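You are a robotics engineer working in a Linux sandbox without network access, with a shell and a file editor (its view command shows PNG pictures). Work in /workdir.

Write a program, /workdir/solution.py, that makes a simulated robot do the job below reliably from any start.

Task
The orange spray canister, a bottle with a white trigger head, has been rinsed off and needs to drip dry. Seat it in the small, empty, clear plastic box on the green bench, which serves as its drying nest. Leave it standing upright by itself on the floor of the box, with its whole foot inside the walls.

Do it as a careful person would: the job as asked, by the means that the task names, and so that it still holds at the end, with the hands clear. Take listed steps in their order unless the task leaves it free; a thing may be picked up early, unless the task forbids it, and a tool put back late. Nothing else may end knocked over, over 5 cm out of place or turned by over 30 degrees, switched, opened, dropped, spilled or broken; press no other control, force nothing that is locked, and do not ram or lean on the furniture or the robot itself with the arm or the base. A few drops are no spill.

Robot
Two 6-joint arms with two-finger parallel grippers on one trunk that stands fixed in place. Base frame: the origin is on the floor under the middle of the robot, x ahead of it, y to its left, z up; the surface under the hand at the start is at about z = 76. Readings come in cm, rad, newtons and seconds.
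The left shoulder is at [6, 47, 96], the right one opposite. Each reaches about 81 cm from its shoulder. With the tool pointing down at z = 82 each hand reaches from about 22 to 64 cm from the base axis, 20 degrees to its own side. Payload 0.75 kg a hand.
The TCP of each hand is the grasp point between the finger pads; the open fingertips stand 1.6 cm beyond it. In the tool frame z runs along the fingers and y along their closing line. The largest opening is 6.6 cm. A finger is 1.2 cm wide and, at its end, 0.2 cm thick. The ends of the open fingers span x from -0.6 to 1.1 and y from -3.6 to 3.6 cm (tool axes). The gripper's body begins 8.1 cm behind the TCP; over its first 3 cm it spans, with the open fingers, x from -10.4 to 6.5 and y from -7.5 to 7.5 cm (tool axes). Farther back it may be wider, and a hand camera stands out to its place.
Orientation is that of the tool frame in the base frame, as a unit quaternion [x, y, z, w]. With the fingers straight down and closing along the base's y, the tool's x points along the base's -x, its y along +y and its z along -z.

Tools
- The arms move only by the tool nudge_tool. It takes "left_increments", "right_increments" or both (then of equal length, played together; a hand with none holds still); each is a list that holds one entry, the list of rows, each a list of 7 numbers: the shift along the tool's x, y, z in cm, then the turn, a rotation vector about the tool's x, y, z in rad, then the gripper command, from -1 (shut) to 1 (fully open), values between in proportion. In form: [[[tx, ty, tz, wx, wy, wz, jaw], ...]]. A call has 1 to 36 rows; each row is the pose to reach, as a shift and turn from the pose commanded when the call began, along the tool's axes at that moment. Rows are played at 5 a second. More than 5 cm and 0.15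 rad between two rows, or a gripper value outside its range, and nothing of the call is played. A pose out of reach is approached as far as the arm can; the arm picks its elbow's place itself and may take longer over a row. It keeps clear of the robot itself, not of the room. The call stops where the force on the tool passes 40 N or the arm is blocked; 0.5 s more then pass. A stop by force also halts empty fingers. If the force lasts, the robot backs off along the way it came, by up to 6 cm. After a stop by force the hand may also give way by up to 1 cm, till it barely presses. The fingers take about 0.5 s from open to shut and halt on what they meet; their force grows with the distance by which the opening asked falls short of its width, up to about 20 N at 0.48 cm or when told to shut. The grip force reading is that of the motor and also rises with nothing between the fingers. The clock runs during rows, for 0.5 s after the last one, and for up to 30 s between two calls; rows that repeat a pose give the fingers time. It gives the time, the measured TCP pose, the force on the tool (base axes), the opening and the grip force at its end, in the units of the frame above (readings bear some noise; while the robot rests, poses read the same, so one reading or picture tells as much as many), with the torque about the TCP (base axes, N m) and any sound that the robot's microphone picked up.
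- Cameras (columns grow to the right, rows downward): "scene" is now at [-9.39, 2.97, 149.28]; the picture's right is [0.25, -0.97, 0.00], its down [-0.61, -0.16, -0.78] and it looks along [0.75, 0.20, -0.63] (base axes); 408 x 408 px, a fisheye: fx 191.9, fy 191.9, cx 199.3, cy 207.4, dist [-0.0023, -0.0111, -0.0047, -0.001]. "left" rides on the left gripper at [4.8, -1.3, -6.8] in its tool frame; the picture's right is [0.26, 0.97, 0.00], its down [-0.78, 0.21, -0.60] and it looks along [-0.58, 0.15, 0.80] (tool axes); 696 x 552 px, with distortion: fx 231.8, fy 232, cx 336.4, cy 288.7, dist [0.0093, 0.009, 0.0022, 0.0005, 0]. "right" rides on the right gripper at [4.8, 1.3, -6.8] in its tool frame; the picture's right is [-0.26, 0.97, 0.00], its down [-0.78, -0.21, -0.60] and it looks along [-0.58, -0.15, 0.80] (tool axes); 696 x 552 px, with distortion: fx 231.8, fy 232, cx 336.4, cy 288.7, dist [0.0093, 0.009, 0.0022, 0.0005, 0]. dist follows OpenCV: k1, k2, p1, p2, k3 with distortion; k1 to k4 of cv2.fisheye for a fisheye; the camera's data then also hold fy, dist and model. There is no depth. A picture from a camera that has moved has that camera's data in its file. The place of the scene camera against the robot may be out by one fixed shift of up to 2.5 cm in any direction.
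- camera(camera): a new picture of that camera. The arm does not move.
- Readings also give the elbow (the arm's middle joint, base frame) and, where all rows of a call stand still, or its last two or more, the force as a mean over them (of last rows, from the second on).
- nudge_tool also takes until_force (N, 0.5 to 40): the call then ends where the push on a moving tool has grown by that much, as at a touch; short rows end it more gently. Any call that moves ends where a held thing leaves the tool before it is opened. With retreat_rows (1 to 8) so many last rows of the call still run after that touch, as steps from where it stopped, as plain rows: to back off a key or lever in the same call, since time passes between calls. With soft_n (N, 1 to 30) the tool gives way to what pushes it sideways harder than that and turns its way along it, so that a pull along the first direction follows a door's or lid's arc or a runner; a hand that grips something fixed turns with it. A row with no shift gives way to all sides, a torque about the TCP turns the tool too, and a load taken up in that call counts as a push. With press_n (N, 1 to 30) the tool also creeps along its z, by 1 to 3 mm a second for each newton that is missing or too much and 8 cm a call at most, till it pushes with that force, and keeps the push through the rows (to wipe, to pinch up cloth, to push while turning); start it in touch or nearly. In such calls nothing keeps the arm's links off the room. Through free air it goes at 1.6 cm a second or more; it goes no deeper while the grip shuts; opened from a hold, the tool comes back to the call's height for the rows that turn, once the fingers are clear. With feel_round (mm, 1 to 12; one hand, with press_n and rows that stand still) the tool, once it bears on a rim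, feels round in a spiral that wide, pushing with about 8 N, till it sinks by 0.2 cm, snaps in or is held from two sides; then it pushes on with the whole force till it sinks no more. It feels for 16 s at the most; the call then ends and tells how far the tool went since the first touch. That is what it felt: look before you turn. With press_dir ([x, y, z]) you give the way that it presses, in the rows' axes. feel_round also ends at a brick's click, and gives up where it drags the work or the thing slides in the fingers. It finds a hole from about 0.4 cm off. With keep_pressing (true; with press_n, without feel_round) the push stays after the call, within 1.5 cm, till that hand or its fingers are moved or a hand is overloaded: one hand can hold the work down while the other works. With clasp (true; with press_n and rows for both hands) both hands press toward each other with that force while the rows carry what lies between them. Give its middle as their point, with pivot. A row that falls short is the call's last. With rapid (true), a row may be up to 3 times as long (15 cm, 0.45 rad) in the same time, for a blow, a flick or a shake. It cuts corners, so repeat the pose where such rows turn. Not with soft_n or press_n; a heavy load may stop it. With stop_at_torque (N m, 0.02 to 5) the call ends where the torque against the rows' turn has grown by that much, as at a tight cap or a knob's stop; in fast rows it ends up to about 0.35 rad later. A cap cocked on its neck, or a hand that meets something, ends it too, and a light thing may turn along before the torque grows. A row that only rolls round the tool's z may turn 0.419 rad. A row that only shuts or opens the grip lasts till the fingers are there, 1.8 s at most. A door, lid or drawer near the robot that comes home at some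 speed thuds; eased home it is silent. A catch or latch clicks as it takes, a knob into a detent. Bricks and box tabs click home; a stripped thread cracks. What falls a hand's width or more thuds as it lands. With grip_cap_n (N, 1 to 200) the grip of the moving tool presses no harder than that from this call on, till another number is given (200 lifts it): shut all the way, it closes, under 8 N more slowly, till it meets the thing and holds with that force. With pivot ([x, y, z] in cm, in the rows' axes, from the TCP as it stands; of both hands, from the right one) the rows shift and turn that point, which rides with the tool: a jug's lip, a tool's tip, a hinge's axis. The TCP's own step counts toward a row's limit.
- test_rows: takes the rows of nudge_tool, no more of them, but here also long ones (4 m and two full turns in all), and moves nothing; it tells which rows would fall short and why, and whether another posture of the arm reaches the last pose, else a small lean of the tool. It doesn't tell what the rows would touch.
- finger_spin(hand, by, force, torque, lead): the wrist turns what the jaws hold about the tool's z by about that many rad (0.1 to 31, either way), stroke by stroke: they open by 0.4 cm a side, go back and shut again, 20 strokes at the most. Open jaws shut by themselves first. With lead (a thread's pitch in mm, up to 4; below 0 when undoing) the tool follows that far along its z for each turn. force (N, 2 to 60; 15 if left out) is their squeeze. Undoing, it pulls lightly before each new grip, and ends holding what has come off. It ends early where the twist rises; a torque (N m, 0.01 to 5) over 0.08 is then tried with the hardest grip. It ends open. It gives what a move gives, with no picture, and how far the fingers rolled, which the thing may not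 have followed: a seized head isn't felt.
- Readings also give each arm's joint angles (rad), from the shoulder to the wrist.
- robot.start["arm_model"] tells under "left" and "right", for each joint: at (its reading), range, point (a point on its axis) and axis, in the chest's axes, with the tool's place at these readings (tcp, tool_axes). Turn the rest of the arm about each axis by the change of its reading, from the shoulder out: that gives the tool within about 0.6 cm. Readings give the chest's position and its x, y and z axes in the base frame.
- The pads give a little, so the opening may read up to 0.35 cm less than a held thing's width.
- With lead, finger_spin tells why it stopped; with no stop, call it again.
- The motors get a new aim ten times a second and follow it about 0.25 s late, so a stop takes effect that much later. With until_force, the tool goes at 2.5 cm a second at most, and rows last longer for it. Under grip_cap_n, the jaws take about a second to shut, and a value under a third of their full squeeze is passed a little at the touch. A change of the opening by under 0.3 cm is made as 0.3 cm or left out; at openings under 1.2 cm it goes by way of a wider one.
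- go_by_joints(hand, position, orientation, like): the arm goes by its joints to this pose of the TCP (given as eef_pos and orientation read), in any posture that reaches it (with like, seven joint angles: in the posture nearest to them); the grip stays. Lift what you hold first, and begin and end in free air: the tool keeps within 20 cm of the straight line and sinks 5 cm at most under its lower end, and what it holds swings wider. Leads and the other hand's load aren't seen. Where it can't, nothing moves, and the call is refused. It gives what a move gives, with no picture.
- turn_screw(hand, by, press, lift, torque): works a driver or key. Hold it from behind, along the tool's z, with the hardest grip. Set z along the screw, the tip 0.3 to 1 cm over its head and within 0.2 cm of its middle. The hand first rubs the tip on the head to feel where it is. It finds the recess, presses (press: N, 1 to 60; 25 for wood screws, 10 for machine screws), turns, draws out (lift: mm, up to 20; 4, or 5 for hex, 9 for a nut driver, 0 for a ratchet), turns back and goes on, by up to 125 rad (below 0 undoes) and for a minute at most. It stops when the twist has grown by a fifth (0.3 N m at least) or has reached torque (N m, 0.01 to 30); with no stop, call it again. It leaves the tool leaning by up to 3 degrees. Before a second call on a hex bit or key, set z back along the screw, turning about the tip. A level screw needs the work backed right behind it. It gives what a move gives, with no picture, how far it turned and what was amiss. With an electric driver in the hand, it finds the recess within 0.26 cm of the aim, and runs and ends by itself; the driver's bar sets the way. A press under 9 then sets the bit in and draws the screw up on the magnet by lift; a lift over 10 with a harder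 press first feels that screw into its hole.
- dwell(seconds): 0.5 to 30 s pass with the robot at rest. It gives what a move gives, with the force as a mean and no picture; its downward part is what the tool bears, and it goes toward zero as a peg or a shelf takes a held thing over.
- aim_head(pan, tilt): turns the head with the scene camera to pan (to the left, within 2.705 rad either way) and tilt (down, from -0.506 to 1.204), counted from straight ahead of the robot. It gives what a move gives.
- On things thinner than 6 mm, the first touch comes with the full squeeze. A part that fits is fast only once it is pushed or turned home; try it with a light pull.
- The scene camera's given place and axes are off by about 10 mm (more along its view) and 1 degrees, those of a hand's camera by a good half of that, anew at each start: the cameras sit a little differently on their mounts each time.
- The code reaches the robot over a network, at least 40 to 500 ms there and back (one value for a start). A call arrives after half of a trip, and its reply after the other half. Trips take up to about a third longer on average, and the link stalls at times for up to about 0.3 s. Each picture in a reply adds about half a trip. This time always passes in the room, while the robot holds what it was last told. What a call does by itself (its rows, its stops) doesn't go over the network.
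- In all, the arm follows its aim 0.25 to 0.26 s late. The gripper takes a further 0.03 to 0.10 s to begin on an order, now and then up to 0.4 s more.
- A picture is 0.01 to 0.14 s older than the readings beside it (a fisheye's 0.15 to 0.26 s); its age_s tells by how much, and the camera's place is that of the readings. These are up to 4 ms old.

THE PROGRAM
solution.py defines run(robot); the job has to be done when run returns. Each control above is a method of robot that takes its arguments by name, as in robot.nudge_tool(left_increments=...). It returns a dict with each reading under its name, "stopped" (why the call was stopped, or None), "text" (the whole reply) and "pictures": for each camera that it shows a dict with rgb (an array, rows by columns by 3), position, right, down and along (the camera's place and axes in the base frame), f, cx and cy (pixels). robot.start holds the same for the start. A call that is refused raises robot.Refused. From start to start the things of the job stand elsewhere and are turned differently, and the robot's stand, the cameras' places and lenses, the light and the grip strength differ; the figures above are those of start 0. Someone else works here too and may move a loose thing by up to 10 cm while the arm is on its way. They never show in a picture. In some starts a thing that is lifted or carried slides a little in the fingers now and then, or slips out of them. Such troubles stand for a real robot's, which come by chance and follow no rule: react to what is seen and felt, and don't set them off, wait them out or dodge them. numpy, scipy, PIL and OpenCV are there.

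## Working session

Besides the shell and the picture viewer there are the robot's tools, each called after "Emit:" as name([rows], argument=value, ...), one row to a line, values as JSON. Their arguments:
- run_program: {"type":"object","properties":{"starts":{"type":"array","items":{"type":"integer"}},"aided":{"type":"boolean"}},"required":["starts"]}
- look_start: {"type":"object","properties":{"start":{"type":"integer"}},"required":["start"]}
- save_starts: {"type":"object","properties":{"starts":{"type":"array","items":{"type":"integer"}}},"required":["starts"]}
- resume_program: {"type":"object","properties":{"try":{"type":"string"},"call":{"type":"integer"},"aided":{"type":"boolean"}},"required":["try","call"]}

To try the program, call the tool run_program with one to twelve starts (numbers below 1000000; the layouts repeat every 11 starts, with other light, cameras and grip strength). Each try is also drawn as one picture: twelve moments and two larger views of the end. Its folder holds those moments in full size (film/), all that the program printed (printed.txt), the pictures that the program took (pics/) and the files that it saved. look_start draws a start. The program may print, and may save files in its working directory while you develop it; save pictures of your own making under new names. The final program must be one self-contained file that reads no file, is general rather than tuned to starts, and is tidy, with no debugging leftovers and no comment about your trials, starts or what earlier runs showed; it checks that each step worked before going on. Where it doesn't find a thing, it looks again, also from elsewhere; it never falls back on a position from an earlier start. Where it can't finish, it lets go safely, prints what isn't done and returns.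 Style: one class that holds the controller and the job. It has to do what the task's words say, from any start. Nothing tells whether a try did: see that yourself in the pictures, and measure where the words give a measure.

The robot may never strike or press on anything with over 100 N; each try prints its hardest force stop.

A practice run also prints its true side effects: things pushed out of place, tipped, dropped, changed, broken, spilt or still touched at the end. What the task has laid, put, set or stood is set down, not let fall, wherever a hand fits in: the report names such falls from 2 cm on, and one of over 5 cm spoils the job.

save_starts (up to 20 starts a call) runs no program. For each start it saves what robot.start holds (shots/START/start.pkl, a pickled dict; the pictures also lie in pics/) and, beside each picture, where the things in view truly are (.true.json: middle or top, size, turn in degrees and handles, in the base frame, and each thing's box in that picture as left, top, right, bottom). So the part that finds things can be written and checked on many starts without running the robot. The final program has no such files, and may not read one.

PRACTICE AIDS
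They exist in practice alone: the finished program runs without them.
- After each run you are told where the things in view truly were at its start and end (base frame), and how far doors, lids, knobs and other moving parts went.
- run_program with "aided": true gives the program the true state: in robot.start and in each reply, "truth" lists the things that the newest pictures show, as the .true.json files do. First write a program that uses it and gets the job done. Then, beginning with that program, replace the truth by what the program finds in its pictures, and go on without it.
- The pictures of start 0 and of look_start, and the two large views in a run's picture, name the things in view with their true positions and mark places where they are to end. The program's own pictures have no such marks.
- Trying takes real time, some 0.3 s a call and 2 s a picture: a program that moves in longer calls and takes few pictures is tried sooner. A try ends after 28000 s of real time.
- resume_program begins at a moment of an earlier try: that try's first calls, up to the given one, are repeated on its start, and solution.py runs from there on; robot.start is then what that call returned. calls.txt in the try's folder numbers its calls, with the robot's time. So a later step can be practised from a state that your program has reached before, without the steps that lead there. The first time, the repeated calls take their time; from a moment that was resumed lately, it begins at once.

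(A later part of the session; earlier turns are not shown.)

```bash
cd /workdir; cat src/d_vision.py src/e_look.py
```

```text
    # ------------------------------------------------------------------ pictures

    @staticmethod
    def view_of(picture, name):
        """A picture as maps of how much each pixel looks like each kind of surface."""
        rgb = cv2.GaussianBlur(picture["rgb"].astype(np.float32), (0, 0), 0.6)
        r, g, b = cv2.split(rgb + 2)
        least, most = np.minimum(np.minimum(r, g), b), np.maximum(np.maximum(r, g), b)
        green = (r < 0.6 * g) & (b < 1.05 * g) & (b > 0.6 * g) & (g > 50)
        level, pale = (np.median(g[green]), np.median((r / g)[green])) if green.sum() > 500 else (130.0, 0.25)
        hue = (g - b) / np.maximum(r - b, 1)
        orange = ramp((r - b) / r, 0.28, 0.55) * ramp(r - g, 5, 25) * ramp(hue, 0.1, 0.25) * ramp(r, 35, 60)
        white = ramp(least / most, 0.6, 0.8) * ramp(least / level, 0.6, 1.0)
        milk = ramp(r / g, pale + 0.06, pale + 0.3) * ramp(r / g, 1.15, 1.0) * ramp(g / level, 0.45, 0.65)
        dark = ramp(most / level, 0.85, 0.5)
        width = 5 if name == "scene" else 13
        rim = ramp(cv2.morphologyEx(least, cv2.MORPH_TOPHAT, np.ones((width, width), np.uint8)) / level, 0.03, 0.2)
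        u, _, v = np.linalg.svd(np.column_stack([picture["right"], picture["down"], picture["along"]]))
        return dict(name=name, picture=picture, pose=(np.array(picture["position"], float), u @ v),
                    grain=1.0 if name == "scene" else 2.0, wobble=0.02 if name == "scene" else 0.07, cover=(),
                    maps=np.array([orange, white, milk, dark, rim], np.float32),
                    tones=np.array([r - (g + b) / 2, least, r - g, -most, least], np.float32))

    @staticmethod
    def project(view, points):
        """Pixels of points that are given in the camera's frame."""
        lens = view["picture"]
        k = lens["dist"]
        x, y, z = np.moveaxis(points, -1, 0)
        if lens["model"] == "fisheye":
            r = np.hypot(x, y) + 1e-9
            t = np.arctan2(r, z)
            t2 = t * t
            scale = t * (1 + t2 * (k[0] + t2 * (k[1] + t2 * (k[2] + t2 * k[3])))) / r
            u, v = x * scale, y * scale
        else:
            z = np.maximum(z, 0.3)
            x, y = x / z, y / z
            r2 = x * x + y * y
            scale = 1 + r2 * (k[0] + r2 * (k[1] + r2 * k[4]))
            u = x * scale + 2 * k[2] * x * y + k[3] * (r2 + 2 * x * x)
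            v = y * scale + 2 * k[3] * x * y + k[2] * (r2 + 2 * y * y)
        return np.stack([lens["f"] * u + lens["cx"], lens["fy"] * v + lens["cy"]], -1)

    @staticmethod
    def in_frame(view, pixels, margin=0):
        height, width = view["maps"].shape[1:]
        return np.all((pixels >= margin) & (pixels <= np.array([width, height]) - 1 - margin), -1)

    def read(self, view, layers, kinds, pixels):
        """The value of each kind's layer at the pixels (rows, columns, 2), and zero outside the picture."""
        stack = view[layers]
        inside = self.in_frame(view, pixels)
        u = np.where(inside, pixels[..., 0], -9).astype(np.float32)
        v = np.where(inside, pixels[..., 1] + kinds * stack.shape[1], -9).astype(np.float32)
        return cv2.remap(stack.reshape(-1, stack.shape[2]), u, v, cv2.INTER_LINEAR)

    # ------------------------------------------------------------------ outlines

    def hulls(self, view, shape, seen):
        """The convex parts of a shape as the camera sees them, hindmost first."""
        eye = invert(seen)[0]
        found = []
        for kind, corners in sorted(shape["parts"], key=lambda part: shape["order"](part, eye)):
            points = corners @ seen[1].T + seen[0]
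            if points[:, 2].min() > 1.0:
                pixels = self.project(view, points)
                ring = cv2.convexHull(pixels.astype(np.float32), returnPoints=False)[:, 0]
                sides = np.roll(pixels[ring], -1, 0) - pixels[ring]
                found.append((kind, corners[ring], pixels[ring], sides, unit(sides[:, ::-1] * [1, -1])))
        return found

    @staticmethod
    def beyond(hull, pixels):
        """How far the pixels lie outside a hull."""
        return (pixels @ hull[4].T - (hull[2] * hull[4]).sum(1)).max(1)

    def outline(self, view, shape, seen, cover=()):
        """Points (in the shape's frame) along its visible edges, their outward normals in the picture, their kinds."""
        hulls = self.hulls(view, shape, seen)
        eye = invert(seen)[0]
        points, normals, kinds = [np.zeros((0, 3))], [np.zeros((0, 2))], [np.zeros(0, int)]
        for i, (kind, corners, pixels, sides, outward) in enumerate(hulls):
            run = np.r_[0, np.cumsum(np.linalg.norm(sides, axis=1))]
            at = np.linspace(0, run[-1], int(np.clip(run[-1] / (2.5 * view["grain"]), 6, 90)), endpoint=False)
            side = np.searchsorted(run, at, "right") - 1
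            share = ((at - run[side]) / (run[side + 1] - run[side] + 1e-9))[:, None]
            point = corners[side] * (1 - share) + np.roll(corners, -1, 0)[side] * share
            probe = pixels[side] + sides[side] * share + outward[side] * view["grain"]
            keep = ~shape["blank"](point)
            for j, hull in enumerate(hulls):
                if j > i or (j < i and hull[0] == kind):
                    keep &= self.beyond(hull, probe) > 0
            points.append(point[keep]), normals.append(outward[side][keep]), kinds.append(np.full(keep.sum(), kind))
        if "marks" in shape:
            kind, point, facing, across = shape["marks"]
            here, along, over = (self.project(view, p @ seen[1].T + seen[0]) for p in
                                 (point, point + 0.1 * np.cross(facing, across), point + 0.1 * across))
            normal = unit((along - here)[:, ::-1] * [1, -1])
            normal *= np.sign((normal * (over - here)).sum(1))[:, None]
            keep = (unit(eye - point) * facing).sum(1) > 0.3
            for hull in hulls:
                if hull[1][:, 2].min() > point[:, 2].max() + 1 and eye[2] > 0:
                    keep &= self.beyond(hull, here) > 0
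            points.append(point[keep]), normals.append(normal[keep]), kinds.append(np.full(keep.sum(), kind))
        points, normals, kinds = np.vstack(points), np.vstack(normals), np.concatenate(kinds)
        pixels = self.project(view, points @ seen[1].T + seen[0])
        keep = np.ones(len(points), bool)
        for hull in cover:
            keep &= self.beyond(hull, pixels) > 2 * view["grain"]
        return points[keep], normals[keep], kinds[keep]

    def edges(self, view, shape, seen, reach, cover=()):
        """Where the picture has each point of the outline, looking so many pixels to both sides."""
        points, normals, kinds = self.outline(view, shape, seen, cover)
        pixels = self.project(view, points @ seen[1].T + seen[0])
        keep = self.in_frame(view, pixels, 6)
        points, normals, kinds, pixels = points[keep], normals[keep], kinds[keep], pixels[keep]
        if not len(points):
            return dict(points=points, normals=normals, pixels=pixels, share=0.0, count=0)
        step = view["grain"] / 2

        def across(layers, which, middles, count):
            offsets = np.arange(-count, count + 1)[:, None] * step
            return self.read(view, layers, which[:, None], middles[:, None] + offsets * normals[:, None])

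        span = int(reach)
        runs = np.lib.stride_tricks.sliding_window_view(across("maps", kinds, pixels, span + 4), 9, 1)
        ridge = kinds == RIM
        answer = np.where(ridge[:, None], runs @ RIDGE_FILTER, runs @ STEP_FILTER)
        offsets = np.arange(-span, span + 1)
        best = np.argmax(answer * np.exp(-0.5 * (offsets / span) ** 2), 1)
        strength = answer[np.arange(len(best)), best]
        tone = across("tones", kinds, pixels + (offsets[best] * step)[:, None] * normals, 4)
        inner, outer = tone[:, :2].mean(1, keepdims=True), tone[:, -2:].mean(1, keepdims=True)
        crossing = np.clip((tone - outer) / np.maximum(inner - outer, 1), 0, 1).sum(1) - 4.5
        crest = np.maximum(tone - np.maximum(inner, outer), 0) + 1e-6
        offset = offsets[best] + np.clip(np.where(ridge, crest @ np.arange(-4, 5) / crest.sum(1), crossing), -2, 2)
        good = (strength > 0.3) & (ridge | (inner - outer > 10)[:, 0])
        close = good & (np.abs(offset) < 2.2)
        hidden = ~close & (kinds != DARK) & (across("maps", np.full(len(kinds), DARK), pixels, 3).min(1) > 0.5)
        return dict(points=points[good], normals=normals[good], count=close.sum(),
                    pixels=(pixels + (offset * step)[:, None] * normals)[good],
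                    share=close.sum() / (len(close) - 0.8 * hidden.sum() + 10))

    def likeness(self, view, shape, seen, positions, axes, cover=()):
        """How well the outline as seen at one pose fits the picture at many others (in the camera's frame)."""
        points, normals, kinds = self.outline(view, shape, seen, cover)
        if len(points) < 8:
            return np.zeros(len(positions))
        pick = np.linspace(0, len(points) - 1, min(len(points), 70)).astype(int)
        points, normals, kinds = points[pick], normals[pick], kinds[pick]
        pixels = self.project(view, points @ np.swapaxes(axes, -1, -2) + positions[:, None])
        gap = normals * max(1.5, 0.45 * view["picture"]["f"] / np.linalg.norm(seen[0] + seen[1] @ points.mean(0)))
        inner, outer = pixels - gap * (kinds != RIM)[:, None], pixels + gap * np.where(kinds == RIM, 1.6, 1)[:, None]
        inner, outer = self.read(view, "maps", kinds, inner), self.read(view, "maps", kinds, outer)
        return (inner * (1 - 0.8 * outer)).mean(1)

    # ------------------------------------------------------------------ fitting

    def adjust(self, poses, priors, matches):
        """Least squares over the poses of things and cameras.  A match is (view, thing, edges)."""
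        names = list(poses)
        slot = {name: slice(6 * i, 6 * i + 6) for i, name in enumerate(names)}
        stiffness = np.concatenate([1 / np.array(priors[name][1], float) for name in names]) ** 2
        poses = dict(poses)
        for _ in range(3):
            off = np.concatenate([np.r_[poses[n][0] - priors[n][0][0], turn_of(poses[n][1] @ priors[n][0][1].T)]
                                  for n in names])
            for name in names:
                if priors[name][1][5] > 5:
                    up = poses[name][1] @ priors[name][0][1][2]
                    off[slot[name]][3:] = np.cross(UP, up)
            normal, pull = np.diag(stiffness), stiffness * off
            for view, thing, edges in matches:
                if len(edges["points"]) < 6:
                    continue
                (eye, frame), (middle, axes) = poses[view["name"]], poses[thing]
                world = edges["points"] @ axes.T + middle
                pixels = self.project(view, (world - eye + np.vstack([np.zeros(3), 0.01 * np.eye(3)])[:, None]) @ frame)
                miss = ((pixels - edges["pixels"]) * edges["normals"]).sum(-1)
                miss, slope = miss[0], (miss[1:] - miss[0]).T / 0.01
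                rows = np.zeros((len(miss), len(off)))
                rows[:, slot[thing]] = np.c_[slope, np.cross(world - middle, slope)]
                rows[:, slot[view["name"]]] = -np.c_[slope, np.cross(world - eye, slope)]
                scale = max(0.5 * view["grain"], 1.5 * np.median(np.abs(miss)))
                weight = min(1, 40 / len(miss)) / (scale ** 2 + miss ** 2) / (1 + (miss / (3 * scale)) ** 2)
                normal, pull = normal + (rows.T * weight) @ rows, pull + (rows.T * weight) @ miss
            change = -np.linalg.solve(normal, pull)
            for name in names:
                step = change[slot[name]]
                poses[name] = poses[name][0] + step[:3], turned(step[3:]) @ poses[name][1]
        return poses

    def snap(self, view, thing, pose, spread, wobble, cover=()):
        """Draws a pose onto the edges of one picture.  Gives it as seen from the camera, and the edges."""
        name = view["name"]
        poses = {thing: pose, name: view["pose"]}
        priors = {thing: (pose, spread), name: (view["pose"], [1e-3] * 3 + [wobble] * 3)}
        for reach in (10, 7, 5, 4):
            edges = self.edges(view, SHAPES[thing], compose(invert(poses[name]), poses[thing]), reach, cover)
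            poses = self.adjust(poses, priors, [(view, thing, edges)])
        seen = compose(invert(poses[name]), poses[thing])
        return seen, self.edges(view, SHAPES[thing], seen, 4, cover)

    def lock_on(self, view, thing, pose, spread, wobble, cover=()):
        """Finds a thing near a pose in one picture, by a random search that narrows round its best guesses."""
        scale = np.r_[np.minimum(spread, [9, 9, 9, 0.4, 0.4, 0.4]), [wobble] * 3]
        eye, frame = view["pose"]
        middle = SHAPES[thing]["middle"]

        def place(guesses):
            own, swing = (Rotation.from_rotvec(guesses[:, i:i + 3]).as_matrix() for i in (3, 6))
            foot = pose[0] + pose[1] @ middle + guesses[:, :3] - own @ pose[1] @ middle
            return (swing @ (foot - eye)[..., None])[..., 0] @ frame, frame.T @ swing @ own @ pose[1]

        best = self.snap(view, thing, pose, spread, wobble, cover)
        for width in (1.0, 1.5, 0.6, 1.0):
            if best[1]["share"] > 0.7:
                break
            guesses = np.vstack([np.zeros(9), self.dice.normal(size=(2500, 9)) * width])
            for shrink in (0.35, 0.2, 0.1, 0.0):
                positions, axes = place(guesses * scale)
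                score = self.likeness(view, SHAPES[thing], (positions[0], axes[0]), positions, axes, cover)
                elite = guesses[np.argsort(0.002 * (guesses ** 2).sum(1) - score)[:25]]
                guesses = np.vstack([elite, np.repeat(elite, 40, 0) + self.dice.normal(size=(1000, 9)) * shrink])
            positions, axes = place(guesses[:1] * scale)
            tried = self.snap(view, thing, compose(view["pose"], (positions[0], axes[0])), spread, wobble, cover)
            best = max(best, tried, key=lambda fit: fit[1]["count"] * fit[1]["share"])
        return best

    def search(self, view, thing, postures, cover=()):
        """Looks over the whole bench for a thing in any of the postures (height and axes)."""
        shape, back = SHAPES[thing], invert(view["pose"])
        pitch = 1.2
        grid = np.array([(x * pitch, y * pitch, 0) for x in range(-5, 6) for y in range(-5, 6)])
        guesses = []
        for x, y in itertools.product(np.arange(24, 66, 11 * pitch), np.arange(-53, 60, 11 * pitch)):
            found = []
            for height, axes in postures:
                middles = (grid + [x, y, BENCH + height + axes[2] @ shape["middle"]]) @ back[1].T + back[0]
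                likely = self.read(view, "maps", shape["parts"][0][0], self.project(view, middles)[None])[0] > 0.3
                if likely.any():
                    turn = back[1] @ axes
                    positions = middles[likely] - turn @ shape["middle"]
                    score = self.likeness(view, shape, (positions[len(positions) // 2], turn), positions, turn, cover)
                    found.append((score.max(), compose(view["pose"], (positions[score.argmax()], turn))))
            guesses += sorted(found, key=lambda guess: -guess[0])[:4]
        guesses = sorted(guesses, key=lambda guess: -guess[0])[:8]
        fits = [self.snap(view, thing, pose, [2, 2, 0.2, 0.02, 0.02, 9], view["wobble"], cover) for _, pose in guesses]
        return sorted(fits, key=lambda fit: -fit[1]["share"])

    # ------------------------------------------------------------------ looking

    def view(self, name):
        view = self.view_of(self.robot.camera(camera=name)["pictures"][name], name)
        view["pose"] = compose(view["pose"], self.mount[name])
        return view

    def calibrate(self, hand):
        """Finds how a hand's camera sits on its mount, from the open fingers in its picture."""
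        self.mount[hand] = STILL
        view = self.view(hand)
        given = compose(invert(view["pose"]), self.reading(hand))
        seen, edges = self.lock_on(view, "fingers", self.reading(hand), [0.6] * 3 + [0.01] * 3, 0.01)
        self.tips[hand] = seen if edges["share"] > 0.55 else given
        self.mount[hand] = compose(given, invert(self.tips[hand]))
        return edges["share"] > 0.55

    def expect(self, thing, pose):
        """What to expect of a thing that was last taken to be at this pose: a pose and its spread."""
        if thing == "bottle" and self.grip is not None:
            return pose, [1.5, 1.5, 1.5, 0.12, 0.12, 0.15]
        if thing == "box":
            return upright(pose), [1.5, 1.5, 0.15, 0.01, 0.01, 0.15]
        if lean(pose) < 0.08 and abs(pose[0][2] - BENCH) < 1.2:
            return upright(pose), [1.5, 1.5, 0.5, 0.05, 0.05, 0.15]
        return pose, [1.5, 1.5, 1.0, 0.12, 0.12, 0.15]

    def fuse(self, views, things, matches):
        """Fits things and cameras to all pictures at once and drops the matches that disagree with the rest."""
        priors = {view["name"]: (view["pose"], [1.5] * 3 + [0.017] * 3 if view["name"] == "scene" else
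                                 [0.7] * 3 + [0.07] * 3) for view in views}
        for thing, pose in things.items():
            pose, spread = self.expect(thing, pose)
            priors[thing] = pose, [8, 8, *spread[2:5], 9]
        while True:
            poses = {name: prior[0] for name, prior in priors.items()}
            for _ in range(3):
                poses = self.adjust(poses, priors, matches)
            again = [(view, thing, self.edges(view, SHAPES[thing], compose(invert(poses[view["name"]]), poses[thing]),
                                              4, view["cover"] if thing == "box" else ())) for view, thing, _ in matches]
            kept = [new[2]["share"] / old[2]["share"] for old, new in zip(matches, again)]
            strained = max(np.linalg.norm(turn_of(poses[view["name"]][1] @ view["pose"][1].T))
                           / priors[view["name"]][1][5] for view in views) > 4
            if not matches or (min(kept) > 0.6 and not strained):
                return self.adjust(poses, priors, again), again
            weakest = np.argmin([match[2]["share"] * match[2]["count"] ** 0.3 for match in again])
            matches = matches[:weakest] + matches[weakest + 1:]

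    def confirm(self, views, thing, pose):
        """Tests a guess against all pictures.  Gives the weight of the evidence, a better pose and the matches."""
        pose, spread = self.expect(thing, pose)
        matches = []
        for view in views:
            seen = compose(invert(compose(view["pose"], self.error[view["name"]])), pose)
            cover = view["cover"] if thing == "box" else ()
            points = self.outline(view, SHAPES[thing], seen, cover)[0]
            if self.in_frame(view, self.project(view, points @ seen[1].T + seen[0])).sum() > 25:
                _, edges = self.lock_on(view, thing, compose(view["pose"], seen), spread, view["wobble"], cover)
                if edges["share"] > 0.3 and edges["count"] > 20:
                    matches.append((view, thing, edges))
        poses, matches = self.fuse(views, {thing: pose}, matches)
        weight = sum(max(0, edges["share"] - 0.3) for _, _, edges in matches)
        for view, _, _ in matches if thing == "bottle" else ():
            nozzle = self.project(view, compose(compose(invert(poses[view["name"]]), poses[thing]), NOZZLE)[0])
            orange, white = (self.read(view, "maps", kind, nozzle[None, None]).item() for kind in (ORANGE, WHITE))
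            weight *= 1 + 0.08 * (orange - white)
        return weight, poses[thing], matches

    def hunt(self, views, thing, best):
        """Searches all pictures for a thing and gives the guess that they bear out best."""
        yaws = [rot_z(yaw) for yaw in np.arange(0, 2 * np.pi, np.pi / 8)]
        rounds = [[(0, rot_z(yaw)) for yaw in np.arange(0, np.pi, np.pi / 12)]] if thing == "box" else [
            [(0, yaw) for yaw in yaws],
            [(2.6, yaw @ turned([side * np.pi / 2, 0, 0])) for yaw in yaws for side in (-1, 1)]]
        for postures in rounds:
            leads = [(edges["share"], compose(view["pose"], seen)) for view in views for seen, edges in self.search(
                view, thing, postures, view["cover"] if thing == "box" else ())[:2] if edges["share"] > 0.25]
            tried = []
            for _, pose in sorted(leads, key=lambda lead: -lead[0]):
                if len(tried) < 3 and all(np.linalg.norm(pose[0] - other) > 4 for other in tried):
                    tried.append(pose[0])
                    best = max(best, self.confirm(views, thing, pose), key=lambda guess: guess[0])
            if best[0] > 2 * ENOUGH:
                break
        return best

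    def look(self):
        """Measures bottle, box and hands in new pictures.  Gives for each thing the cameras that saw it."""
        views = [self.view(name) for name in CAMERAS]
        if self.grip is not None:
            self.where["bottle"] = compose(self.tool(self.hand), self.grip)
        things, matches = {}, []
        for thing in ("bottle", "box"):
            best = self.confirm(views, thing, self.where[thing]) if thing in self.where else (0, None, [])
            if best[0] < ENOUGH and not (thing == "bottle" and self.grip is not None):
                best = self.hunt(views, thing, best)
            if best[2] and thing == "bottle" and self.hand is None:
                best = max(best, self.confirm(views, thing, compose(best[1], HALF_TURN)), key=lambda guess: guess[0])
            if best[0] >= ENOUGH:
                things[thing] = best[1]
                matches += best[2]
            if thing == "bottle" and things:
                for view in views:
                    eye = self.fuse(views, things, matches)[0][view["name"]]
                    view["cover"] = self.hulls(view, SHAPES[thing], compose(invert(eye), things[thing]))
        poses, matches = self.fuse(views, things, matches)
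        seen = dict(bottle=set(), box=set())
        for view, thing, _ in matches:
            seen[thing].add(view["name"])
            self.where[thing] = poses[thing]
            self.error[view["name"]] = compose(invert(view["pose"]), poses[view["name"]])
        if self.grip is not None and seen["bottle"]:
            self.grip = compose(invert(self.tool(self.hand)), self.where["bottle"])
        return seen
```

```bash
cd /workdir; cat src/f_arms.py src/g_job.py src/z_dev.py
```

```text
    # ------------------------------------------------------------------ the arms' geometry

    def measure_arm(self, hand):
        """Link lengths and joint ranges, from the robot's model turned back to zero readings."""
        model, chest, real = self.now["arm_model"][hand], self.now["chest position"], [0, 1, 3, 4, 5, 6]
        points = np.vstack([np.array(model["point"])[real], model["tcp"]]) + chest
        axes, at = unit(np.array(model["axis"])[real]), np.array(model["at"])[real]
        for i in reversed(range(6)):
            back = turned(-axes[i] * at[i])
            points[i + 1:] = (points[i + 1:] - points[i]) @ back.T + points[i]
            axes[i + 1:] = axes[i + 1:] @ back.T
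        upper = points[2] - points[1]
        return dict(shoulder=points[1], upper=np.linalg.norm(upper), bend=np.arctan2(upper[0], upper[2]),
                    fore=np.linalg.norm(points[4] - points[2]), tool=np.linalg.norm(points[6] - points[4]),
                    sign=np.sign(axes.sum(1)), range=np.array(model["range"])[real])

    @staticmethod
    def other(hand):
        return HANDS[hand == "left"]

    def reading(self, hand):
        return np.array(self.now[hand + "_eef_pos"]), Rotation.from_quat(self.now[hand + "_orientation"]).as_matrix()

    def tool(self, hand):
        """The tool's pose: its reading, corrected by what its camera last showed."""
        return compose(compose(self.reading(hand), invert(self.tips[hand])), compose(self.error[hand], self.tips[hand]))

    def joints(self, hand):
        return np.delete(self.now[hand + "_joint angles"], 2)

    def forward(self, hand, joints):
        """The tool's pose, the elbow and the wrist."""
        arm = self.arm[hand]
        q = joints * arm["sign"]
        elbow = arm["shoulder"] + rot_z(q[0]) @ rot_y(q[1] + arm["bend"])[:, 2] * arm["upper"]
        fore = rot_z(q[0]) @ rot_y(q[1] + q[2])
        wrist = elbow + fore[:, 2] * arm["fore"]
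        axes = fore @ rot_z(q[3]) @ rot_y(q[4]) @ rot_z(q[5])
        return (wrist + axes[:, 2] * arm["tool"], axes), elbow, wrist

    def inverse(self, hand, pose):
        """The postures that reach a pose within the joints' ranges."""
        arm = self.arm[hand]
        wrist = pose[0] - pose[1][:, 2] * arm["tool"] - arm["shoulder"]
        span = np.linalg.norm(wrist)
        cosine = (span ** 2 - arm["upper"] ** 2 - arm["fore"] ** 2) / (2 * arm["upper"] * arm["fore"])
        if abs(cosine) >= 1:
            return []
        knee, waist = np.arccos(cosine), np.arctan2(wrist[1], wrist[0])
        pitch = np.arccos(wrist[2] / span) - np.arctan2(arm["fore"] * np.sin(knee), arm["upper"] + arm["fore"] * cosine)
        m = (rot_z(waist) @ rot_y(pitch + knee)).T @ pose[1]
        postures = [arm["sign"] * [waist, pitch - arm["bend"], knee + arm["bend"], np.arctan2(s * m[1, 2], s * m[0, 2]),
                                   s * np.arccos(np.clip(m[2, 2], -1, 1)), np.arctan2(s * m[2, 1], -s * m[2, 0])]
                    for s in (1, -1)]
        return [q for q in postures if np.all((q > arm["range"][:, 0] + 0.08) & (q < arm["range"][:, 1] - 0.08))]

    def follow(self, hand, joints, path):
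        """The postures along a path, or None if the arm can't follow it smoothly."""
        postures = [joints]
        for pose in path:
            near = [q for q in self.inverse(hand, pose) if np.abs(q - postures[-1]).max() < 0.55]
            if not near:
                return None
            postures.append(near[0])
        return np.array(postures)

    def strain(self, hand, postures):
        """A cost for coming near a joint's end, a straight wrist or a straight elbow."""
        arm = self.arm[hand]
        room = np.minimum(postures - arm["range"][:, 0], arm["range"][:, 1] - postures).min()
        return 9 * (max(0, 0.35 - room) + max(0, 0.5 - np.abs(postures[:, 4]).min())
                    + max(0, 0.85 - (postures[:, 2] - arm["bend"]).min()))

    def balls(self, hand, joints):
        """Balls that fill the hand, the upper arm and the forearm."""
        pose, elbow, wrist = self.forward(hand, joints)
        links = [(*(a + (b - a) * t), 4.5) for a, b in ((self.arm[hand]["shoulder"], elbow), (elbow, wrist))
                 for t in (0.4, 0.6, 0.8, 1.0)]
        return np.vstack([placed(HAND_BALLS, pose), links])

    def obstacles(self, *things):
        return np.vstack([np.zeros((0, 4))] + [placed(SHAPES[thing]["balls"], self.where[thing])
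                                               for thing in things if thing in self.where])

    def clearance(self, hand, joints, obstacles, floor=BENCH):
        """The least gap between an arm and the floor, the robot's plate, its own shoulder and the obstacles."""
        def gaps(to):
            return (np.linalg.norm(balls[:, None, :3] - to[:, :3], axis=2) - to[:, 3]).min(1, initial=np.inf)

        balls, count, shoulder = self.balls(hand, joints), len(HAND_BALLS), self.arm[hand]["shoulder"]
        own = gaps(np.array([(*(shoulder - 8 * UP), 10), (*shoulder, 7), *balls[count:count + 4]]))
        own[count:] = np.inf
        plate = np.linalg.norm(np.maximum(balls[:, [0, 2]] - PLATE, 0), axis=1)
        return (np.min([balls[:, 2] - floor, plate, own, gaps(obstacles)], 0) - balls[:, 3]).min()

    def route(self, hand, goal, floor=BENCH + 6):
        """Postures that lead to the goal with room to spare, or None."""
        start, idle = self.joints(hand), self.other(hand)
        obstacles = np.vstack([self.obstacles("bottle", "box"), self.balls(idle, self.joints(idle))])
        ends = [(q, self.clearance(hand, q, obstacles, floor)) for q in (start, goal)]

        def free(a, b):
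            return all(self.clearance(hand, q, obstacles, floor)
                       > min(3.5, *(gap - 0.3 + 8 * np.abs(q - end).max() for end, gap in ends))
                       for q in np.linspace(a, b, int(np.abs(b - a).max() / 0.06) + 2)[1:])

        def raised(q, by):
            return np.clip(q - [0, by, 0, 0, 0, 0], *(self.arm[hand]["range"] + [0.1, -0.1]).T)

        ways = [[]] + [[raised(q, by) for q in via] for by in (0.2, 0.4, 0.6, 0.9)
                       for via in ([(start + goal) / 2], [start], [goal], [start, goal])]
        return next((way + [goal] for way in ways if all(map(free, [start] + way, way + [goal]))), None)

    # ------------------------------------------------------------------ moving

    def note(self, hand, reply, aim):
        """Takes in the reply to a move; a move that was stopped is a setback."""
        self.now = reply
        self.aim[hand] = self.reading(hand) if reply["stopped"] else aim
        if reply["stopped"]:
            raise RuntimeError(f"the {hand} hand was stopped: {reply['stopped']}")

    def travel(self, hand, way):
        for joints in way:
            pose = self.forward(hand, joints)[0]
            self.note(hand, self.robot.go_by_joints(
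                hand=hand, position=pose[0].tolist(), orientation=Rotation.from_matrix(pose[1]).as_quat().tolist(),
                like=np.insert(joints, 2, 0.0).tolist()), pose)

    def play(self, hand, aims, jaws=None):
        jaws = [self.jaw[hand]] * len(aims) if jaws is None else jaws
        for first in range(0, len(aims), 36):
            part = list(zip(aims, jaws))[first:first + 36]
            steps = [(compose(invert(self.aim[hand]), aim), jaw) for aim, jaw in part]
            rows = [[*step[0].tolist(), *turn_of(step[1]).tolist(), float(jaw)] for step, jaw in steps]
            self.jaw[hand] = part[-1][1]
            self.note(hand, self.robot.nudge_tool(**{hand + "_increments": [rows]}), part[-1][0])

    def move(self, hand, *poses, step=1.5):
        """Takes the tool along straight lines, its command staying as far ahead of it as it is now."""
        at, aim = self.tool(hand), self.aim[hand]
        self.play(hand, path_through([aim] + [(pose[0] - at[0] + aim[0], pose[1] @ at[1].T @ aim[1])
                                              for pose in poses], step))

    def reach(self, hand, *poses, step=1.5, within=0.3):
        """Moves, then makes up for what the soft joints have fallen short by."""
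        self.move(hand, *poses, step=step)
        for _ in range(2):
            distance, angle = apart(poses[-1], self.tool(hand))
            if distance < within and angle < 0.1 * within:
                break
            self.move(hand, poses[-1], step=step)

    def set_jaws(self, hand, jaws):
        self.play(hand, [self.aim[hand]] * len(jaws), jaws)

    # ------------------------------------------------------------------ planning

    def seats(self):
        """The two ways in which the bottle can stand in the middle of the box."""
        seat = upright(self.where["box"], BOX_FLOOR)
        return [seat, compose(seat, HALF_TURN)]

    def gap_to_box(self, pose):
        """The gap, seen from above, between the box and the bottle's body at this pose."""
        middle = compose(invert(self.where["box"]), pose)[0][:2]
        return np.linalg.norm(np.maximum(np.abs(middle) - (6.1, 2.5), 0)) - 2 - 4.1

    def carry_path(self, start, goal):
        """Poses of the bottle on its way to above the goal: low over the bench, high where the box is near."""
        line = [upright(start)] + path_through([upright(start), upright(goal)], 2.0, 0.2)
        heights = [HIGH if self.gap_to_box(pose) < 3.5 else LOW for pose in line]
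        path = [upright(start, heights[0])]
        for a, b, from_height, to_height in zip(line, line[1:], heights, heights[1:]):
            if from_height != to_height:
                path.append(upright(a if to_height > from_height else b, HIGH))
            path.append(upright(b, to_height))
        return path

    def plan(self, start, goals):
        """The easiest way for one hand to take the bottle from the start to one of the goals, or None."""
        box, plans = self.obstacles("box"), []
        for goal in goals:
            turn = abs(wrap(heading(goal) - heading(start)))
            if turn > 2.9:
                continue
            course = [start] + self.carry_path(start, goal) + [goal]
            dense = path_through(course, 2.5, 0.2)
            for hand, (number, grasp) in itertools.product(HANDS, enumerate(GRASPS)):
                held, off = grasp["pose"], shifted(grasp["pose"], grasp["out"] * STANDOFF)
                for joints in self.inverse(hand, compose(start, off)):
                    postures = self.follow(hand, joints, itertools.chain(
                        (compose(start, pose) for pose in path_through([off, held], 2.5)),
                        (compose(pose, held) for pose in dense),
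                        (compose(goal, pose) for pose in path_through([held, off], 2.5))))
                    if postures is not None:
                        crossed = (start[0][1] > goal[0][1]) != (hand == "left")
                        extra = self.strain(hand, postures) + turn / 4 + crossed + self.failed.count((hand, number))
                        plans.append(dict(grasp, cost=grasp["cost"] + extra, hand=hand, number=number,
                                          postures=postures, start=start, goal=goal, course=dense))
        return next((plan for plan in sorted(plans, key=lambda plan: plan["cost"])
                     if min(self.clearance(plan["hand"], q, box) for q in plan["postures"][::2]) > 1.5), None)

    def choose(self):
        """A plan that ends in the box or, failing that, at a spot on the bench from which there is one."""
        start = self.where["bottle"]
        direct = self.plan(start, self.seats())
        options = [(direct["cost"], direct)] if direct else []
        if not direct or direct["cost"] > 2.5:
            spots = [upright(start)] + [shifted(upright(self.where["box"]), [0, y, 0]) for y in (19, -19)]
            for spot, yaw in itertools.product(spots, np.arange(8) * np.pi / 4):
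                stop = spot[0], rot_z(yaw)
                first = self.gap_to_box(stop) > 2 and self.plan(start, [stop])
                onward = first and self.plan(stop, self.seats())
                if onward:
                    options.append((first["cost"] + onward["cost"] + 0.5, first))
        if not options:
            raise RuntimeError("no hand can take the bottle to the box")
        return min(options, key=lambda option: option[0])[1]

    def watch(self, hand, target, keep_out, floor=BENCH + 6):
        """Takes a hand to where its camera sees the target from the side, clear of the balls to keep out of."""
        obstacles = np.vstack([self.obstacles("bottle", "box"), keep_out])
        toward = -np.pi / 2 if hand == "left" else np.pi / 2
        stands = itertools.product((0, 0.25, -0.25, 0.55, -0.55, 0.9, -0.9), (0.55, 0.75, 1.0), (30, 27, 34, 40))
        for swing, dip, distance in sorted(stands, key=lambda s: abs(s[0]) + s[1] + abs(s[2] - 30) / 15):
            for roll in (toward, -toward):
                sight = tool_axes(toward + swing, np.pi / 2 - dip, roll)
                axes = sight @ rot_y(0.14)
                pose = target - sight[:, 2] * distance - axes @ invert(self.tips[hand])[0], axes
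                for joints in sorted(self.inverse(hand, pose), key=lambda q: np.abs(q - self.joints(hand)).sum()):
                    way = self.clearance(hand, joints, obstacles, floor) > 3.5 and self.route(hand, joints, floor)
                    if way:
                        self.travel(hand, way)
                        return True
        return False

    # ------------------------------------------------------------------ the job

    def find(self):
        """Looks for bottle and box, from other places too if they aren't seen."""
        over_all = BENCH + BOTTLE_HEIGHT
        for hand, y in (("right", 0), ("left", 20), ("right", -25), ("left", -5), ("left", 40), ("right", 20)):
            if all(self.look().values()):
                return
            self.move(hand, shifted(self.tool(hand), UP * max(0, over_all + 8 - self.tool(hand)[0][2])))
            self.watch(hand, np.array([36, y, BENCH + 12]), np.zeros((0, 4)), over_all)
        if not all(self.look().values()):
            raise RuntimeError("bottle and box aren't both to be seen")

    def seated(self):
        """Whether the bottle stands upright on the floor of the box, with its whole foot inside the walls."""
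        inside = compose(invert(self.where["box"]), self.where["bottle"])
        foot = FOOT @ inside[1].T + inside[0]
        return lean(inside) < 0.07 and abs(inside[0][2] - BOX_FLOOR) < 0.7 and np.all(np.abs(foot[:, :2]) < (7.4, 3.9))

    def pick(self, plan):
        """Brings the open fingers round the bottle, looking on the way, and shuts them."""
        hand, grasp, out = plan["hand"], plan["pose"], plan["out"]
        way = self.route(hand, plan["postures"][0])
        if not way:
            raise RuntimeError(f"the {hand} hand has no free way to the bottle")
        self.travel(hand, way)
        if plan["jaw"] != self.jaw[hand]:
            self.set_jaws(hand, [plan["jaw"]] * 2)
        before = plan["start"]
        for back in (4, 0, 0, 0, None):
            seen = self.look()["bottle"]
            distance, angle = apart(before, self.where["bottle"])
            if not seen or distance > 3 or angle > 0.3:
                raise RuntimeError("the bottle isn't where it was")
            before = self.where["bottle"]
            miss = compose(invert(before), self.tool(hand))
            if np.all(np.abs(miss[0] - grasp[0]) < (0.5, 0.3, 0.35)) and apart(miss, grasp)[1] < 0.08:
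                break
            if back is None:
                raise RuntimeError("the fingers don't settle round the bottle")
            first = [compose(before, shifted(grasp, out * STANDOFF))] if self.hand is None else []
            self.hand, self.grasp = hand, dict(plan)
            self.reach(hand, *first, compose(before, shifted(grasp, out * back)), within=0.25 if back == 0 else 0.6)
        self.set_jaws(hand, [0.4, 0.1, -0.2, -0.6, -1, -1, -1])
        if not plan["widths"][0] < self.now[hand + "_gripper_width"] < plan["widths"][1]:
            raise RuntimeError("the fingers haven't shut on the right part of the bottle")
        self.grip = compose(invert(self.tool(hand)), before)

    def holding(self):
        if self.grip is not None and self.now[self.hand + "_gripper_width"] < 1.0:
            self.grip = None
        return self.grip is not None

    def inspect(self):
        """Measures the held bottle against the box."""
        for _ in range(2):
            if not self.holding():
                raise RuntimeError("the bottle has slipped out")
            if all(self.look().values()):
                slide = invert(self.grip)[0] - self.grasp["pose"][0]
                if max(slide[2], -1.3 * slide @ self.grasp["pose"][1][:, 2]) > self.grasp["slack"]:
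                    raise RuntimeError("the bottle has slid in the fingers")
                return
            self.set_jaws(self.hand, [-1])
        raise RuntimeError("the held bottle and the box aren't both to be seen")

    def steer(self, *poses, step=1.5, within=0.4):
        """Takes the held bottle through the poses and measures it again."""
        tools = [compose(pose, invert(self.grip)) for pose in poses]
        if self.follow(self.hand, self.joints(self.hand), path_through([self.tool(self.hand)] + tools, 2.0)) is None:
            raise RuntimeError("the arm can't take the bottle there")
        self.reach(self.hand, *tools, step=step, within=within)
        self.inspect()

    def foot_height(self):
        pose = self.where["bottle"]
        return (FOOT @ pose[1].T + pose[0])[:, 2].min() - BENCH

    def align(self, height):
        """Brings the held bottle upright over the middle of the box, its foot at the height."""
        for _ in range(6):
            bottle = self.where["bottle"]
            seat = min(self.seats(), key=lambda seat: apart(seat, bottle)[1])
            off = compose(invert(seat), bottle)
            over = abs(off[0][0]) < 1.2 and abs(off[0][1]) < 0.4 and abs(heading(off)) < 0.08 and lean(off) < 0.05
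            if over and abs(self.foot_height() - height) < 1.2:
                return
            if height > BOX_HEIGHT and self.foot_height() < BOX_HEIGHT + 0.8:
                self.steer(shifted(bottle, UP * (height - self.foot_height())))
            elif height < BOX_HEIGHT and (abs(off[0][0]) > 3 or abs(off[0][1]) > 1.5):
                raise RuntimeError("the bottle isn't over the box")
            else:
                self.steer(upright(seat, height), step=1.5 if height > BOX_HEIGHT else 0.8)
        raise RuntimeError("the bottle doesn't come in line with the box")

    def set_down(self, floor):
        """Lowers the held bottle until its foot bears on the floor, and lets go."""
        for _ in range(4):
            self.move(self.hand, shifted(self.tool(self.hand), -UP * (self.foot_height() - floor + 0.7)), step=0.6)
            self.inspect()
            if self.foot_height() - floor < 0.35:
                return self.let_go()
        raise RuntimeError("the bottle doesn't come down")

    def let_go(self):
        """Opens the hand that is at the bottle and takes it away the way it came."""
        hand, grasp, self.grip = self.hand, self.grasp, None
        if self.jaw[hand] < grasp["jaw"]:
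            self.set_jaws(hand, np.minimum([-0.25, -0.1, 0.1, 0.4, 0.7, 1, 1], grasp["jaw"]))
        self.hand, tool = None, self.tool(hand)
        clear = shifted(tool, tool[1] @ grasp["pose"][1].T @ grasp["out"] * (STANDOFF - 2))
        self.move(hand, clear, shifted(clear, 6 * UP))

    def transfer(self, plan):
        """Carries the bottle to the plan's goal and stands it there."""
        watcher = self.other(plan["hand"])
        keep_out = [self.balls(plan["hand"], q) for q in plan["postures"][::3]]
        keep_out += [placed(SHAPES["bottle"]["balls"], pose) for pose in plan["course"][::3]]
        self.watch(watcher, upright(plan["goal"], 7)[0], np.vstack(keep_out))
        self.failed.append((plan["hand"], plan["number"]))
        self.pick(plan)
        self.failed.pop()
        into_box = self.gap_to_box(plan["goal"]) < 0
        self.steer(self.carry_path(plan["start"], plan["goal"])[0], step=1.0, within=1.0)
        goal = min(self.seats(), key=lambda seat: apart(seat, plan["goal"])[1]) if into_box else plan["goal"]
        path = self.carry_path(self.where["bottle"], goal)
        if into_box:
            rise = next(i for i, pose in enumerate(path) if pose[0][2] > BENCH + BOX_HEIGHT)
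            if self.foot_height() < BOX_HEIGHT:
                self.steer(*path[:rise + 1], within=0.8)
            self.align(HIGH)
            self.align(BOX_HEIGHT - 2.5)
        else:
            self.steer(*path)
        self.set_down(BOX_FLOOR if into_box else 0)

    def recover(self):
        """After a setback: stands a held bottle down at the nearest safe place and takes the hand away."""
        if not self.holding():
            return self.hand and self.let_go()
        self.grasp["slack"] = np.inf
        self.inspect()
        bottle = self.where["bottle"]
        if self.foot_height() < 0.4:
            return self.let_go()
        if np.all(np.abs(compose(invert(self.where["box"]), bottle)[0][:2]) < (3, 1.5)):
            if self.foot_height() > BOX_HEIGHT - 1:
                self.align(HIGH)
            return self.set_down(BOX_FLOOR)
        spots = (shifted(upright(bottle), [0, y, 0]) for y in sorted(range(-24, 25, 2), key=abs))
        spot = next(spot for spot in spots if self.gap_to_box(spot) > 1)
        if apart(spot, upright(bottle))[0] > 1 or lean(bottle) > 0.08:
            self.steer(upright(spot, self.foot_height()))
        self.set_down(0)

    def run(self):
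        self.now = self.robot.aim_head(pan=0.2, tilt=0.95)
        for hand in HANDS:
            self.calibrate(hand)
        trouble = None
        for _ in range(ATTEMPTS):
            try:
                self.recover()
                self.find()
                if self.seated():
                    print("The bottle stands upright in the box.")
                    return
                self.transfer(self.choose())
            except (RuntimeError, self.robot.Refused) as setback:
                trouble = setback
                print("Setback:", setback)
        print("Not done: the bottle isn't seated in the box;", trouble)


def run(robot):
    Job(robot).run()


import sys, time, pickle, traceback
np.set_printoptions(precision=2, suppress=True, linewidth=200)
def fmt(p):
    return f"{p[0]} h{np.degrees(heading(p)):.0f} l{np.degrees(lean(p)):.1f}"
class Spy:
    def __init__(s, robot):
        s.r = robot; s.start = robot.start; s.Refused = robot.Refused; s.T = {}; s.n = 0; s.pics = {}
    def __getattr__(s, name):
        def call(**kw):
            r = getattr(s.r, name)(**kw); s.n += 1
            for t in r.get('truth') or []:
                if t['name'] in ('glue remover spray', 'clear lidded box'): s.T[t['name'][:1]] = t
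            if name == 'camera': s.pics.update(r['pictures'])
            if name in ('nudge_tool', 'go_by_joints'):
                h = kw.get('hand') or ('left' if 'left_increments' in kw else 'right')
                n = len(kw[h + '_increments'][0]) if name == 'nudge_tool' else 'J'
                print(f"   #{s.n} {h[0]} {n} t={r['t']} {np.array(r[h+'_eef_pos'])} F{np.array(r[h+'_contact_force']).round()} w={r[h+'_gripper_width']} g={r[h+'_finger_force']}", r['stopped'] or '', [l for l in r['text'].split('\n') if 'sound' in l or 'heard' in l] or '')
            return r
        return call
class Dev(Job):
    k = 0
    def fuse(self, views, things, matches):
        out = Job.fuse(self, views, things, matches); self.last = out[1]; return out
    def look(self):
        t = time.process_time()
        state = pickle.dumps({k: v for k, v in self.__dict__.items() if k not in ('robot', 'last')} | {'now': {k: v for k, v in self.now.items() if k != 'pictures'}})
        seen = Job.look(self)
        pickle.dump(dict(state=state, pictures=self.robot.pics, truth=self.robot.T), open(f'look_{self.k:02d}.pkl', 'wb'))
        print(f"L{self.k} #{self.robot.n} {time.process_time()-t:.1f}s", ' '.join(f"{th[:3]}/{v['name'][0]}:{e['share']:.2f}({e['count']})" for v, th, e in self.last)); self.k += 1
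        W = self.where
        if 'bottle' in W and 'box' in W:
            rel = compose(invert(W['box']), W['bottle'])
            print('     bottle', fmt(W['bottle']), 'box', fmt(W['box']), 'rel', fmt(rel), end=' ')
            if self.hand:
                m = compose(invert(W['bottle']), self.tool(self.hand)); print('tcp', m[0], 'z', m[1][:, 2], end='')
            print()
        T = self.robot.T
        if len(T) == 2:
            b, x = T['g'], T['c']
            print('     TRUE', b['centre'], 'yaw', b['yaw'], 'tilt', b['tilt'], 'foot', b['foot_top_z'][0], 'box', x['centre'], x['yaw'], x['tilt'], '| est', compose(W['bottle'], (np.array([.65, 0, 11.25]), np.eye(3)))[0] if 'bottle' in W else '', f'{self.foot_height()+BENCH:.1f}' if 'bottle' in W else '')
        return seen
    def choose(self):
        t = time.process_time(); p = Job.choose(self)
        print('PLAN', p['hand'], f"cost {p['cost']:.2f}", 'grasp', p['pose'][0], p['pose'][1][:, 2], 'x', p['pose'][1][:, 0], 'goal', fmt(p['goal']), f'{time.process_time()-t:.1f}s')
        return p
def run(robot):
    global print
    import builtins
    log = open('log.txt', 'w', buffering=1)
    def print(*a, **k):
        builtins.print(*a, **k, file=log)
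        if a and isinstance(a[0], str) and a[0].startswith(('Setback', 'Not done', 'The bottle')): builtins.print(*a, **k)
    try: Dev(Spy(robot)).run()
    except Exception:
        traceback.print_exc(file=log); raise
```

```bash
cd /workdir; cat lg.sh; cat sm.py; cut -c1-210 runs/007_start8/log.txt | grep -v TRUE | head -90
```

```text
#!/bin/bash
# lg.sh dir from to
sed -n "${2:-1},${3:-\$}p" $1/log.txt | sed 's/ box \[[^]]*\] h[^r]* rel/ rel/; s/ box \[[^]]*\] [-0-9.]* [0-9]* | est.*//; s/  */ /g' | cut -c1-190
import sys,re,glob
for d in sys.argv[1:]:
    L=open(d+'/log.txt').read().split('\n'); out=[]; t=0; t0=None
    for l in L:
        m=re.search(r' t=([\d.]+).* w=([\d.]+) g=([\d.]+)',l)
        if m:
            t=float(m[1])
            if float(m[3])>10 and t0 is None and float(m[2])>1: t0=t; out.append(f'[w{m[2]} g{float(m[3]):.0f}]')
            if float(m[3])<5 and l[8:14].count('r ')+l[8:14].count('l ')>=0 and t0 is not None: t0=None; out.append('|')
            if 'left the tool' in l: out.append(f'OUT@{t-t0:.1f}' if t0 else 'OUT')
        m=re.search(r'tcp \[\s*(\S+)\s+(\S+)\s+([\d.]+)',l)
        if m and t0 is not None: out.append(f'{t-t0:.0f}s:{float(m[3]):.1f}')
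        if l.startswith('PLAN'): out.append('P'+l[5]+re.search(r'\] (\[.*?\]) x',l)[1].replace('  ',' '))
        if l.startswith('Setback') and 'left the tool' not in l: out.append('{'+l[9:50]+'}')
    print(d.split('start')[1],' '.join(out))
L0 #6 8.3s bot/l:0.82(125) bot/r:0.67(34) bot/s:0.80(99) box/r:0.71(104) box/s:0.80(87)
     bottle [30.39 33.46 75.91] h-135 l1.6 box [32.53  0.62 75.99] h89 l0.3 rel [32.77  2.98 -0.03] h137 l1.8 
PLAN left cost 1.24 grasp [-0.1  -0.17 14.73] [ 0.49  0.85 -0.17] x [-0.09 -0.15 -0.98] goal [32.53  0.62 76.4 ] h-91 l0.0 0.1s
   #7 r J t=12.9 [ 35.77 -18.96  92.21] F[13.  4. -6.] w=6.6 g=0.0  
   #8 l J t=13.9 [ 32.3   38.11 108.04] F[10. -3.  4.] w=6.6 g=0.1  
   #9 l J t=18.5 [27.79 42.88 92.46] F[5. 2. 4.] w=6.6 g=0.1  
   #10 l 2 t=19.7 [27.71 42.83 92.46] F[6. 2. 2.] w=4.8 g=0.0  
L1 #13 1.9s bot/l:0.76(140) bot/r:0.75(114) bot/s:0.80(99) box/r:0.81(107) box/s:0.84(92)
     bottle [29.65 32.54 76.01] h-134 l0.6 box [32.52  0.02 75.97] h90 l0.2 rel [32.52  2.95  0.06] h136 l0.5 
   #14 l 5 t=23.4 [28.35 36.35 91.41] F[4. 4. 6.] w=4.8 g=0.0  
L2 #17 0.4s bot/l:0.79(174) bot/r:0.75(112) bot/s:0.80(99) box/r:0.83(109) box/s:0.83(90)
     bottle [29.83 32.58 76.02] h-134 l0.6 box [32.63 -0.03 75.97] h90 l0.2 rel [32.6   2.92  0.06] h136 l0.5 tcp [-1.84 -3.8  15.51] z [ 0.5   0.85 -0.16]
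   #18 l 3 t=25.4 [29.64 32.42 90.61] F[5. 5. 6.] w=4.8 g=0.0  
L3 #21 0.5s bot/l:0.74(188) bot/r:0.76(113) bot/s:0.77(91) box/r:0.83(110) box/s:0.83(90)
     bottle [30.09 32.6  76.07] h-134 l0.8 box [32.76 -0.02 75.97] h90 l0.2 rel [32.6   2.91  0.11] h136 l0.8 tcp [ 0.2  -0.33 14.65] z [ 0.48  0.86 -0.17]
   #22 l 7 t=28.3 [29.8  32.48 90.65] F[ 2.  2. 10.] w=2.79 g=33.0  
   #23 l 4 t=30.2 [29.31 33.28 92.67] F[ -3.  -3. -14.] w=3.03 g=32.9  
   #24 l 2 t=31.1 [29.89 33.58 93.23] F[ -4.  -2. -17.] w=3.03 g=32.8  
L4 #27 0.7s bot/l:0.57(117) bot/r:0.81(127) bot/s:0.69(75) box/r:0.85(112) box/s:0.83(91)
     bottle [31.31 34.68 77.17] h-137 l7.1 box [32.94 -0.18 75.98] h90 l0.1 rel [34.85  1.92  1.2 ] h134 l7.2 tcp [-0.26 -0.55 15.92] z [ 0.45  0.88 -0.13]
   #28 l 24 t=37.6 [32.1  18.17 99.11] F[ -2.   0. -20.] w=3.3 g=33.4  
   #29 l 1 t=38.3 [31.84 17.74 99.98] F[  0.   1. -16.] w=3.3 g=32.9  
L5 #32 1.5s bot/l:0.49(111) bot/r:0.67(138) bot/s:0.53(66) box/r:0.84(111) box/s:0.85(94)
     bottle [32.59 22.02 83.37] h-121 l14.9 box [33.    0.01 75.99] h90 l0.2 rel [22.02  0.52  7.33] h149 l14.8 tcp [-0.03 -0.19 16.92] z [0.31 0.95 0.03]
Setback: the bottle has slid in the fingers
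L6 #35 1.7s bot/l:0.63(144) bot/r:0.67(141) bot/s:0.54(67) box/r:0.83(109) box/s:0.86(95)
     bottle [32.44 22.03 83.47] h-121 l14.8 box [32.84  0.1  75.99] h90 l0.2 rel [21.95  0.44  7.42] h149 l14.7 tcp [-0.05 -0.   16.99] z [0.31 0.95 0.05]
   #36 l 3 t=43.3 [ 32.54  21.62 101.59] F[ 1. -4.  5.] w=3.3 g=33.4  
   #37 l 2 t=44.3 [32.54 21.94 99.57] F[ 6. -2. -3.] w=3.3 g=0.5  
L7 #40 1.4s bot/l:0.41(78) bot/r:0.69(134) bot/s:0.60(75) box/r:0.83(110) box/s:0.86(95)
     bottle [30.12 25.95 82.53] h-131 l18.2 box [33.89 -0.44 76.04] h88 l0.1 rel [26.29  4.51  6.43] h141 l18.1 tcp [ 0.72 -0.83 15.9 ] z [0.18 0.94 0.29]
   #41 l 11 t=48.7 [32.42 22.22 93.73] F[-5.  4. 15.] w=3.15 g=32.8  
L8 #44 1.6s bot/l:0.36(70) bot/r:0.69(103) bot/s:0.57(70) box/r:0.83(110) box/s:0.85(93)
     bottle [29.18 26.6  76.85] h-132 l19.0 box [33.51 -0.22 76.02] h89 l0.1 rel [26.72  4.96  0.79] h140 l18.9 tcp [ 0.4  -0.23 16.63] z [0.15 0.92 0.36]
   #45 l 7 t=52.9 [32.48 22.23 93.46] F[-1.  3.  6.] w=4.65 g=0.0  
   #46 l 11 t=54.5 [29.25 25.96 93.42] F[ 7. -8.  8.] w=4.65 g=0.2  
L9 #49 12.1s bot/r:0.66(83) bot/s:0.70(84) box/r:0.78(87) box/s:0.81(88)
     bottle [30.92 25.25 79.29] h-136 l94.5 box [33.17 -0.03 75.93] h89 l0.4 rel [25.21  2.79  3.47] h135 l94.5 
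Setback: no hand can take the bottle to the box
L10 #52 2.3s bot/r:0.68(84) bot/s:0.72(86) box/r:0.76(89) box/s:0.80(87)
     bottle [30.81 25.24 79.42] h-136 l94.6 box [33.13  0.03 75.96] h89 l0.3 rel [25.16  2.81  3.49] h135 l94.5 
Setback: no hand can take the bottle to the box
L11 #55 2.4s bot/r:0.68(85) bot/s:0.70(84) box/r:0.77(90) box/s:0.81(88)
     bottle [30.78 25.24 79.45] h-136 l94.7 box [33.1   0.04 75.96] h89 l0.2 rel [25.14  2.82  3.52] h135 l94.6 
Setback: no hand can take the bottle to the box
L12 #58 2.4s bot/r:0.66(83) bot/s:0.73(87) box/r:0.75(87) box/s:0.82(89)
     bottle [30.81 25.28 79.42] h-136 l94.3 box [33.1   0.05 75.96] h89 l0.3 rel [25.17  2.8   3.49] h135 l94.2 
Setback: no hand can take the bottle to the box
L13 #61 2.4s bot/r:0.68(86) bot/s:0.72(86) box/r:0.77(89) box/s:0.83(90)
     bottle [30.83 25.25 79.42] h-136 l94.4 box [33.12  0.04 75.96] h89 l0.3 rel [25.16  2.79  3.5 ] h135 l94.3 
Setback: no hand can take the bottle to the box
L14 #64 2.3s bot/r:0.69(87) bot/s:0.72(86) box/r:0.77(89) box/s:0.82(89)
     bottle [30.8  25.29 79.41] h-136 l94.5 box [33.11  0.05 75.96] h89 l0.2 rel [25.18  2.83  3.49] h135 l94.5 
Setback: no hand can take the bottle to the box
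L15 #67 2.3s bot/r:0.66(83) bot/s:0.74(88) box/r:0.78(90) box/s:0.83(90)
     bottle [30.77 25.28 79.4 ] h-137 l94.2 box [33.07  0.06 75.96] h89 l0.2 rel [25.17  2.81  3.46] h135 l94.1 
Setback: no hand can take the bottle to the box
L16 #70 2.1s bot/r:0.69(87) bot/s:0.72(86) box/r:0.78(91) box/s:0.81(88)
     bottle [30.76 25.27 79.43] h-136 l94.6 box [33.07  0.07 75.96] h89 l0.2 rel [25.14  2.81  3.51] h135 l94.5 
Setback: no hand can take the bottle to the box
L17 #73 2.3s bot/r:0.70(88) bot/s:0.71(85) box/r:0.78(91) box/s:0.83(90)
     bottle [30.76 25.29 79.44] h-136 l94.5 box [33.07  0.07 75.96] h89 l0.2 rel [25.16  2.81  3.52] h135 l94.5 
Setback: no hand can take the bottle to the box
Not done: the bottle isn't seated in the box; no hand can take the bottle to the box
```

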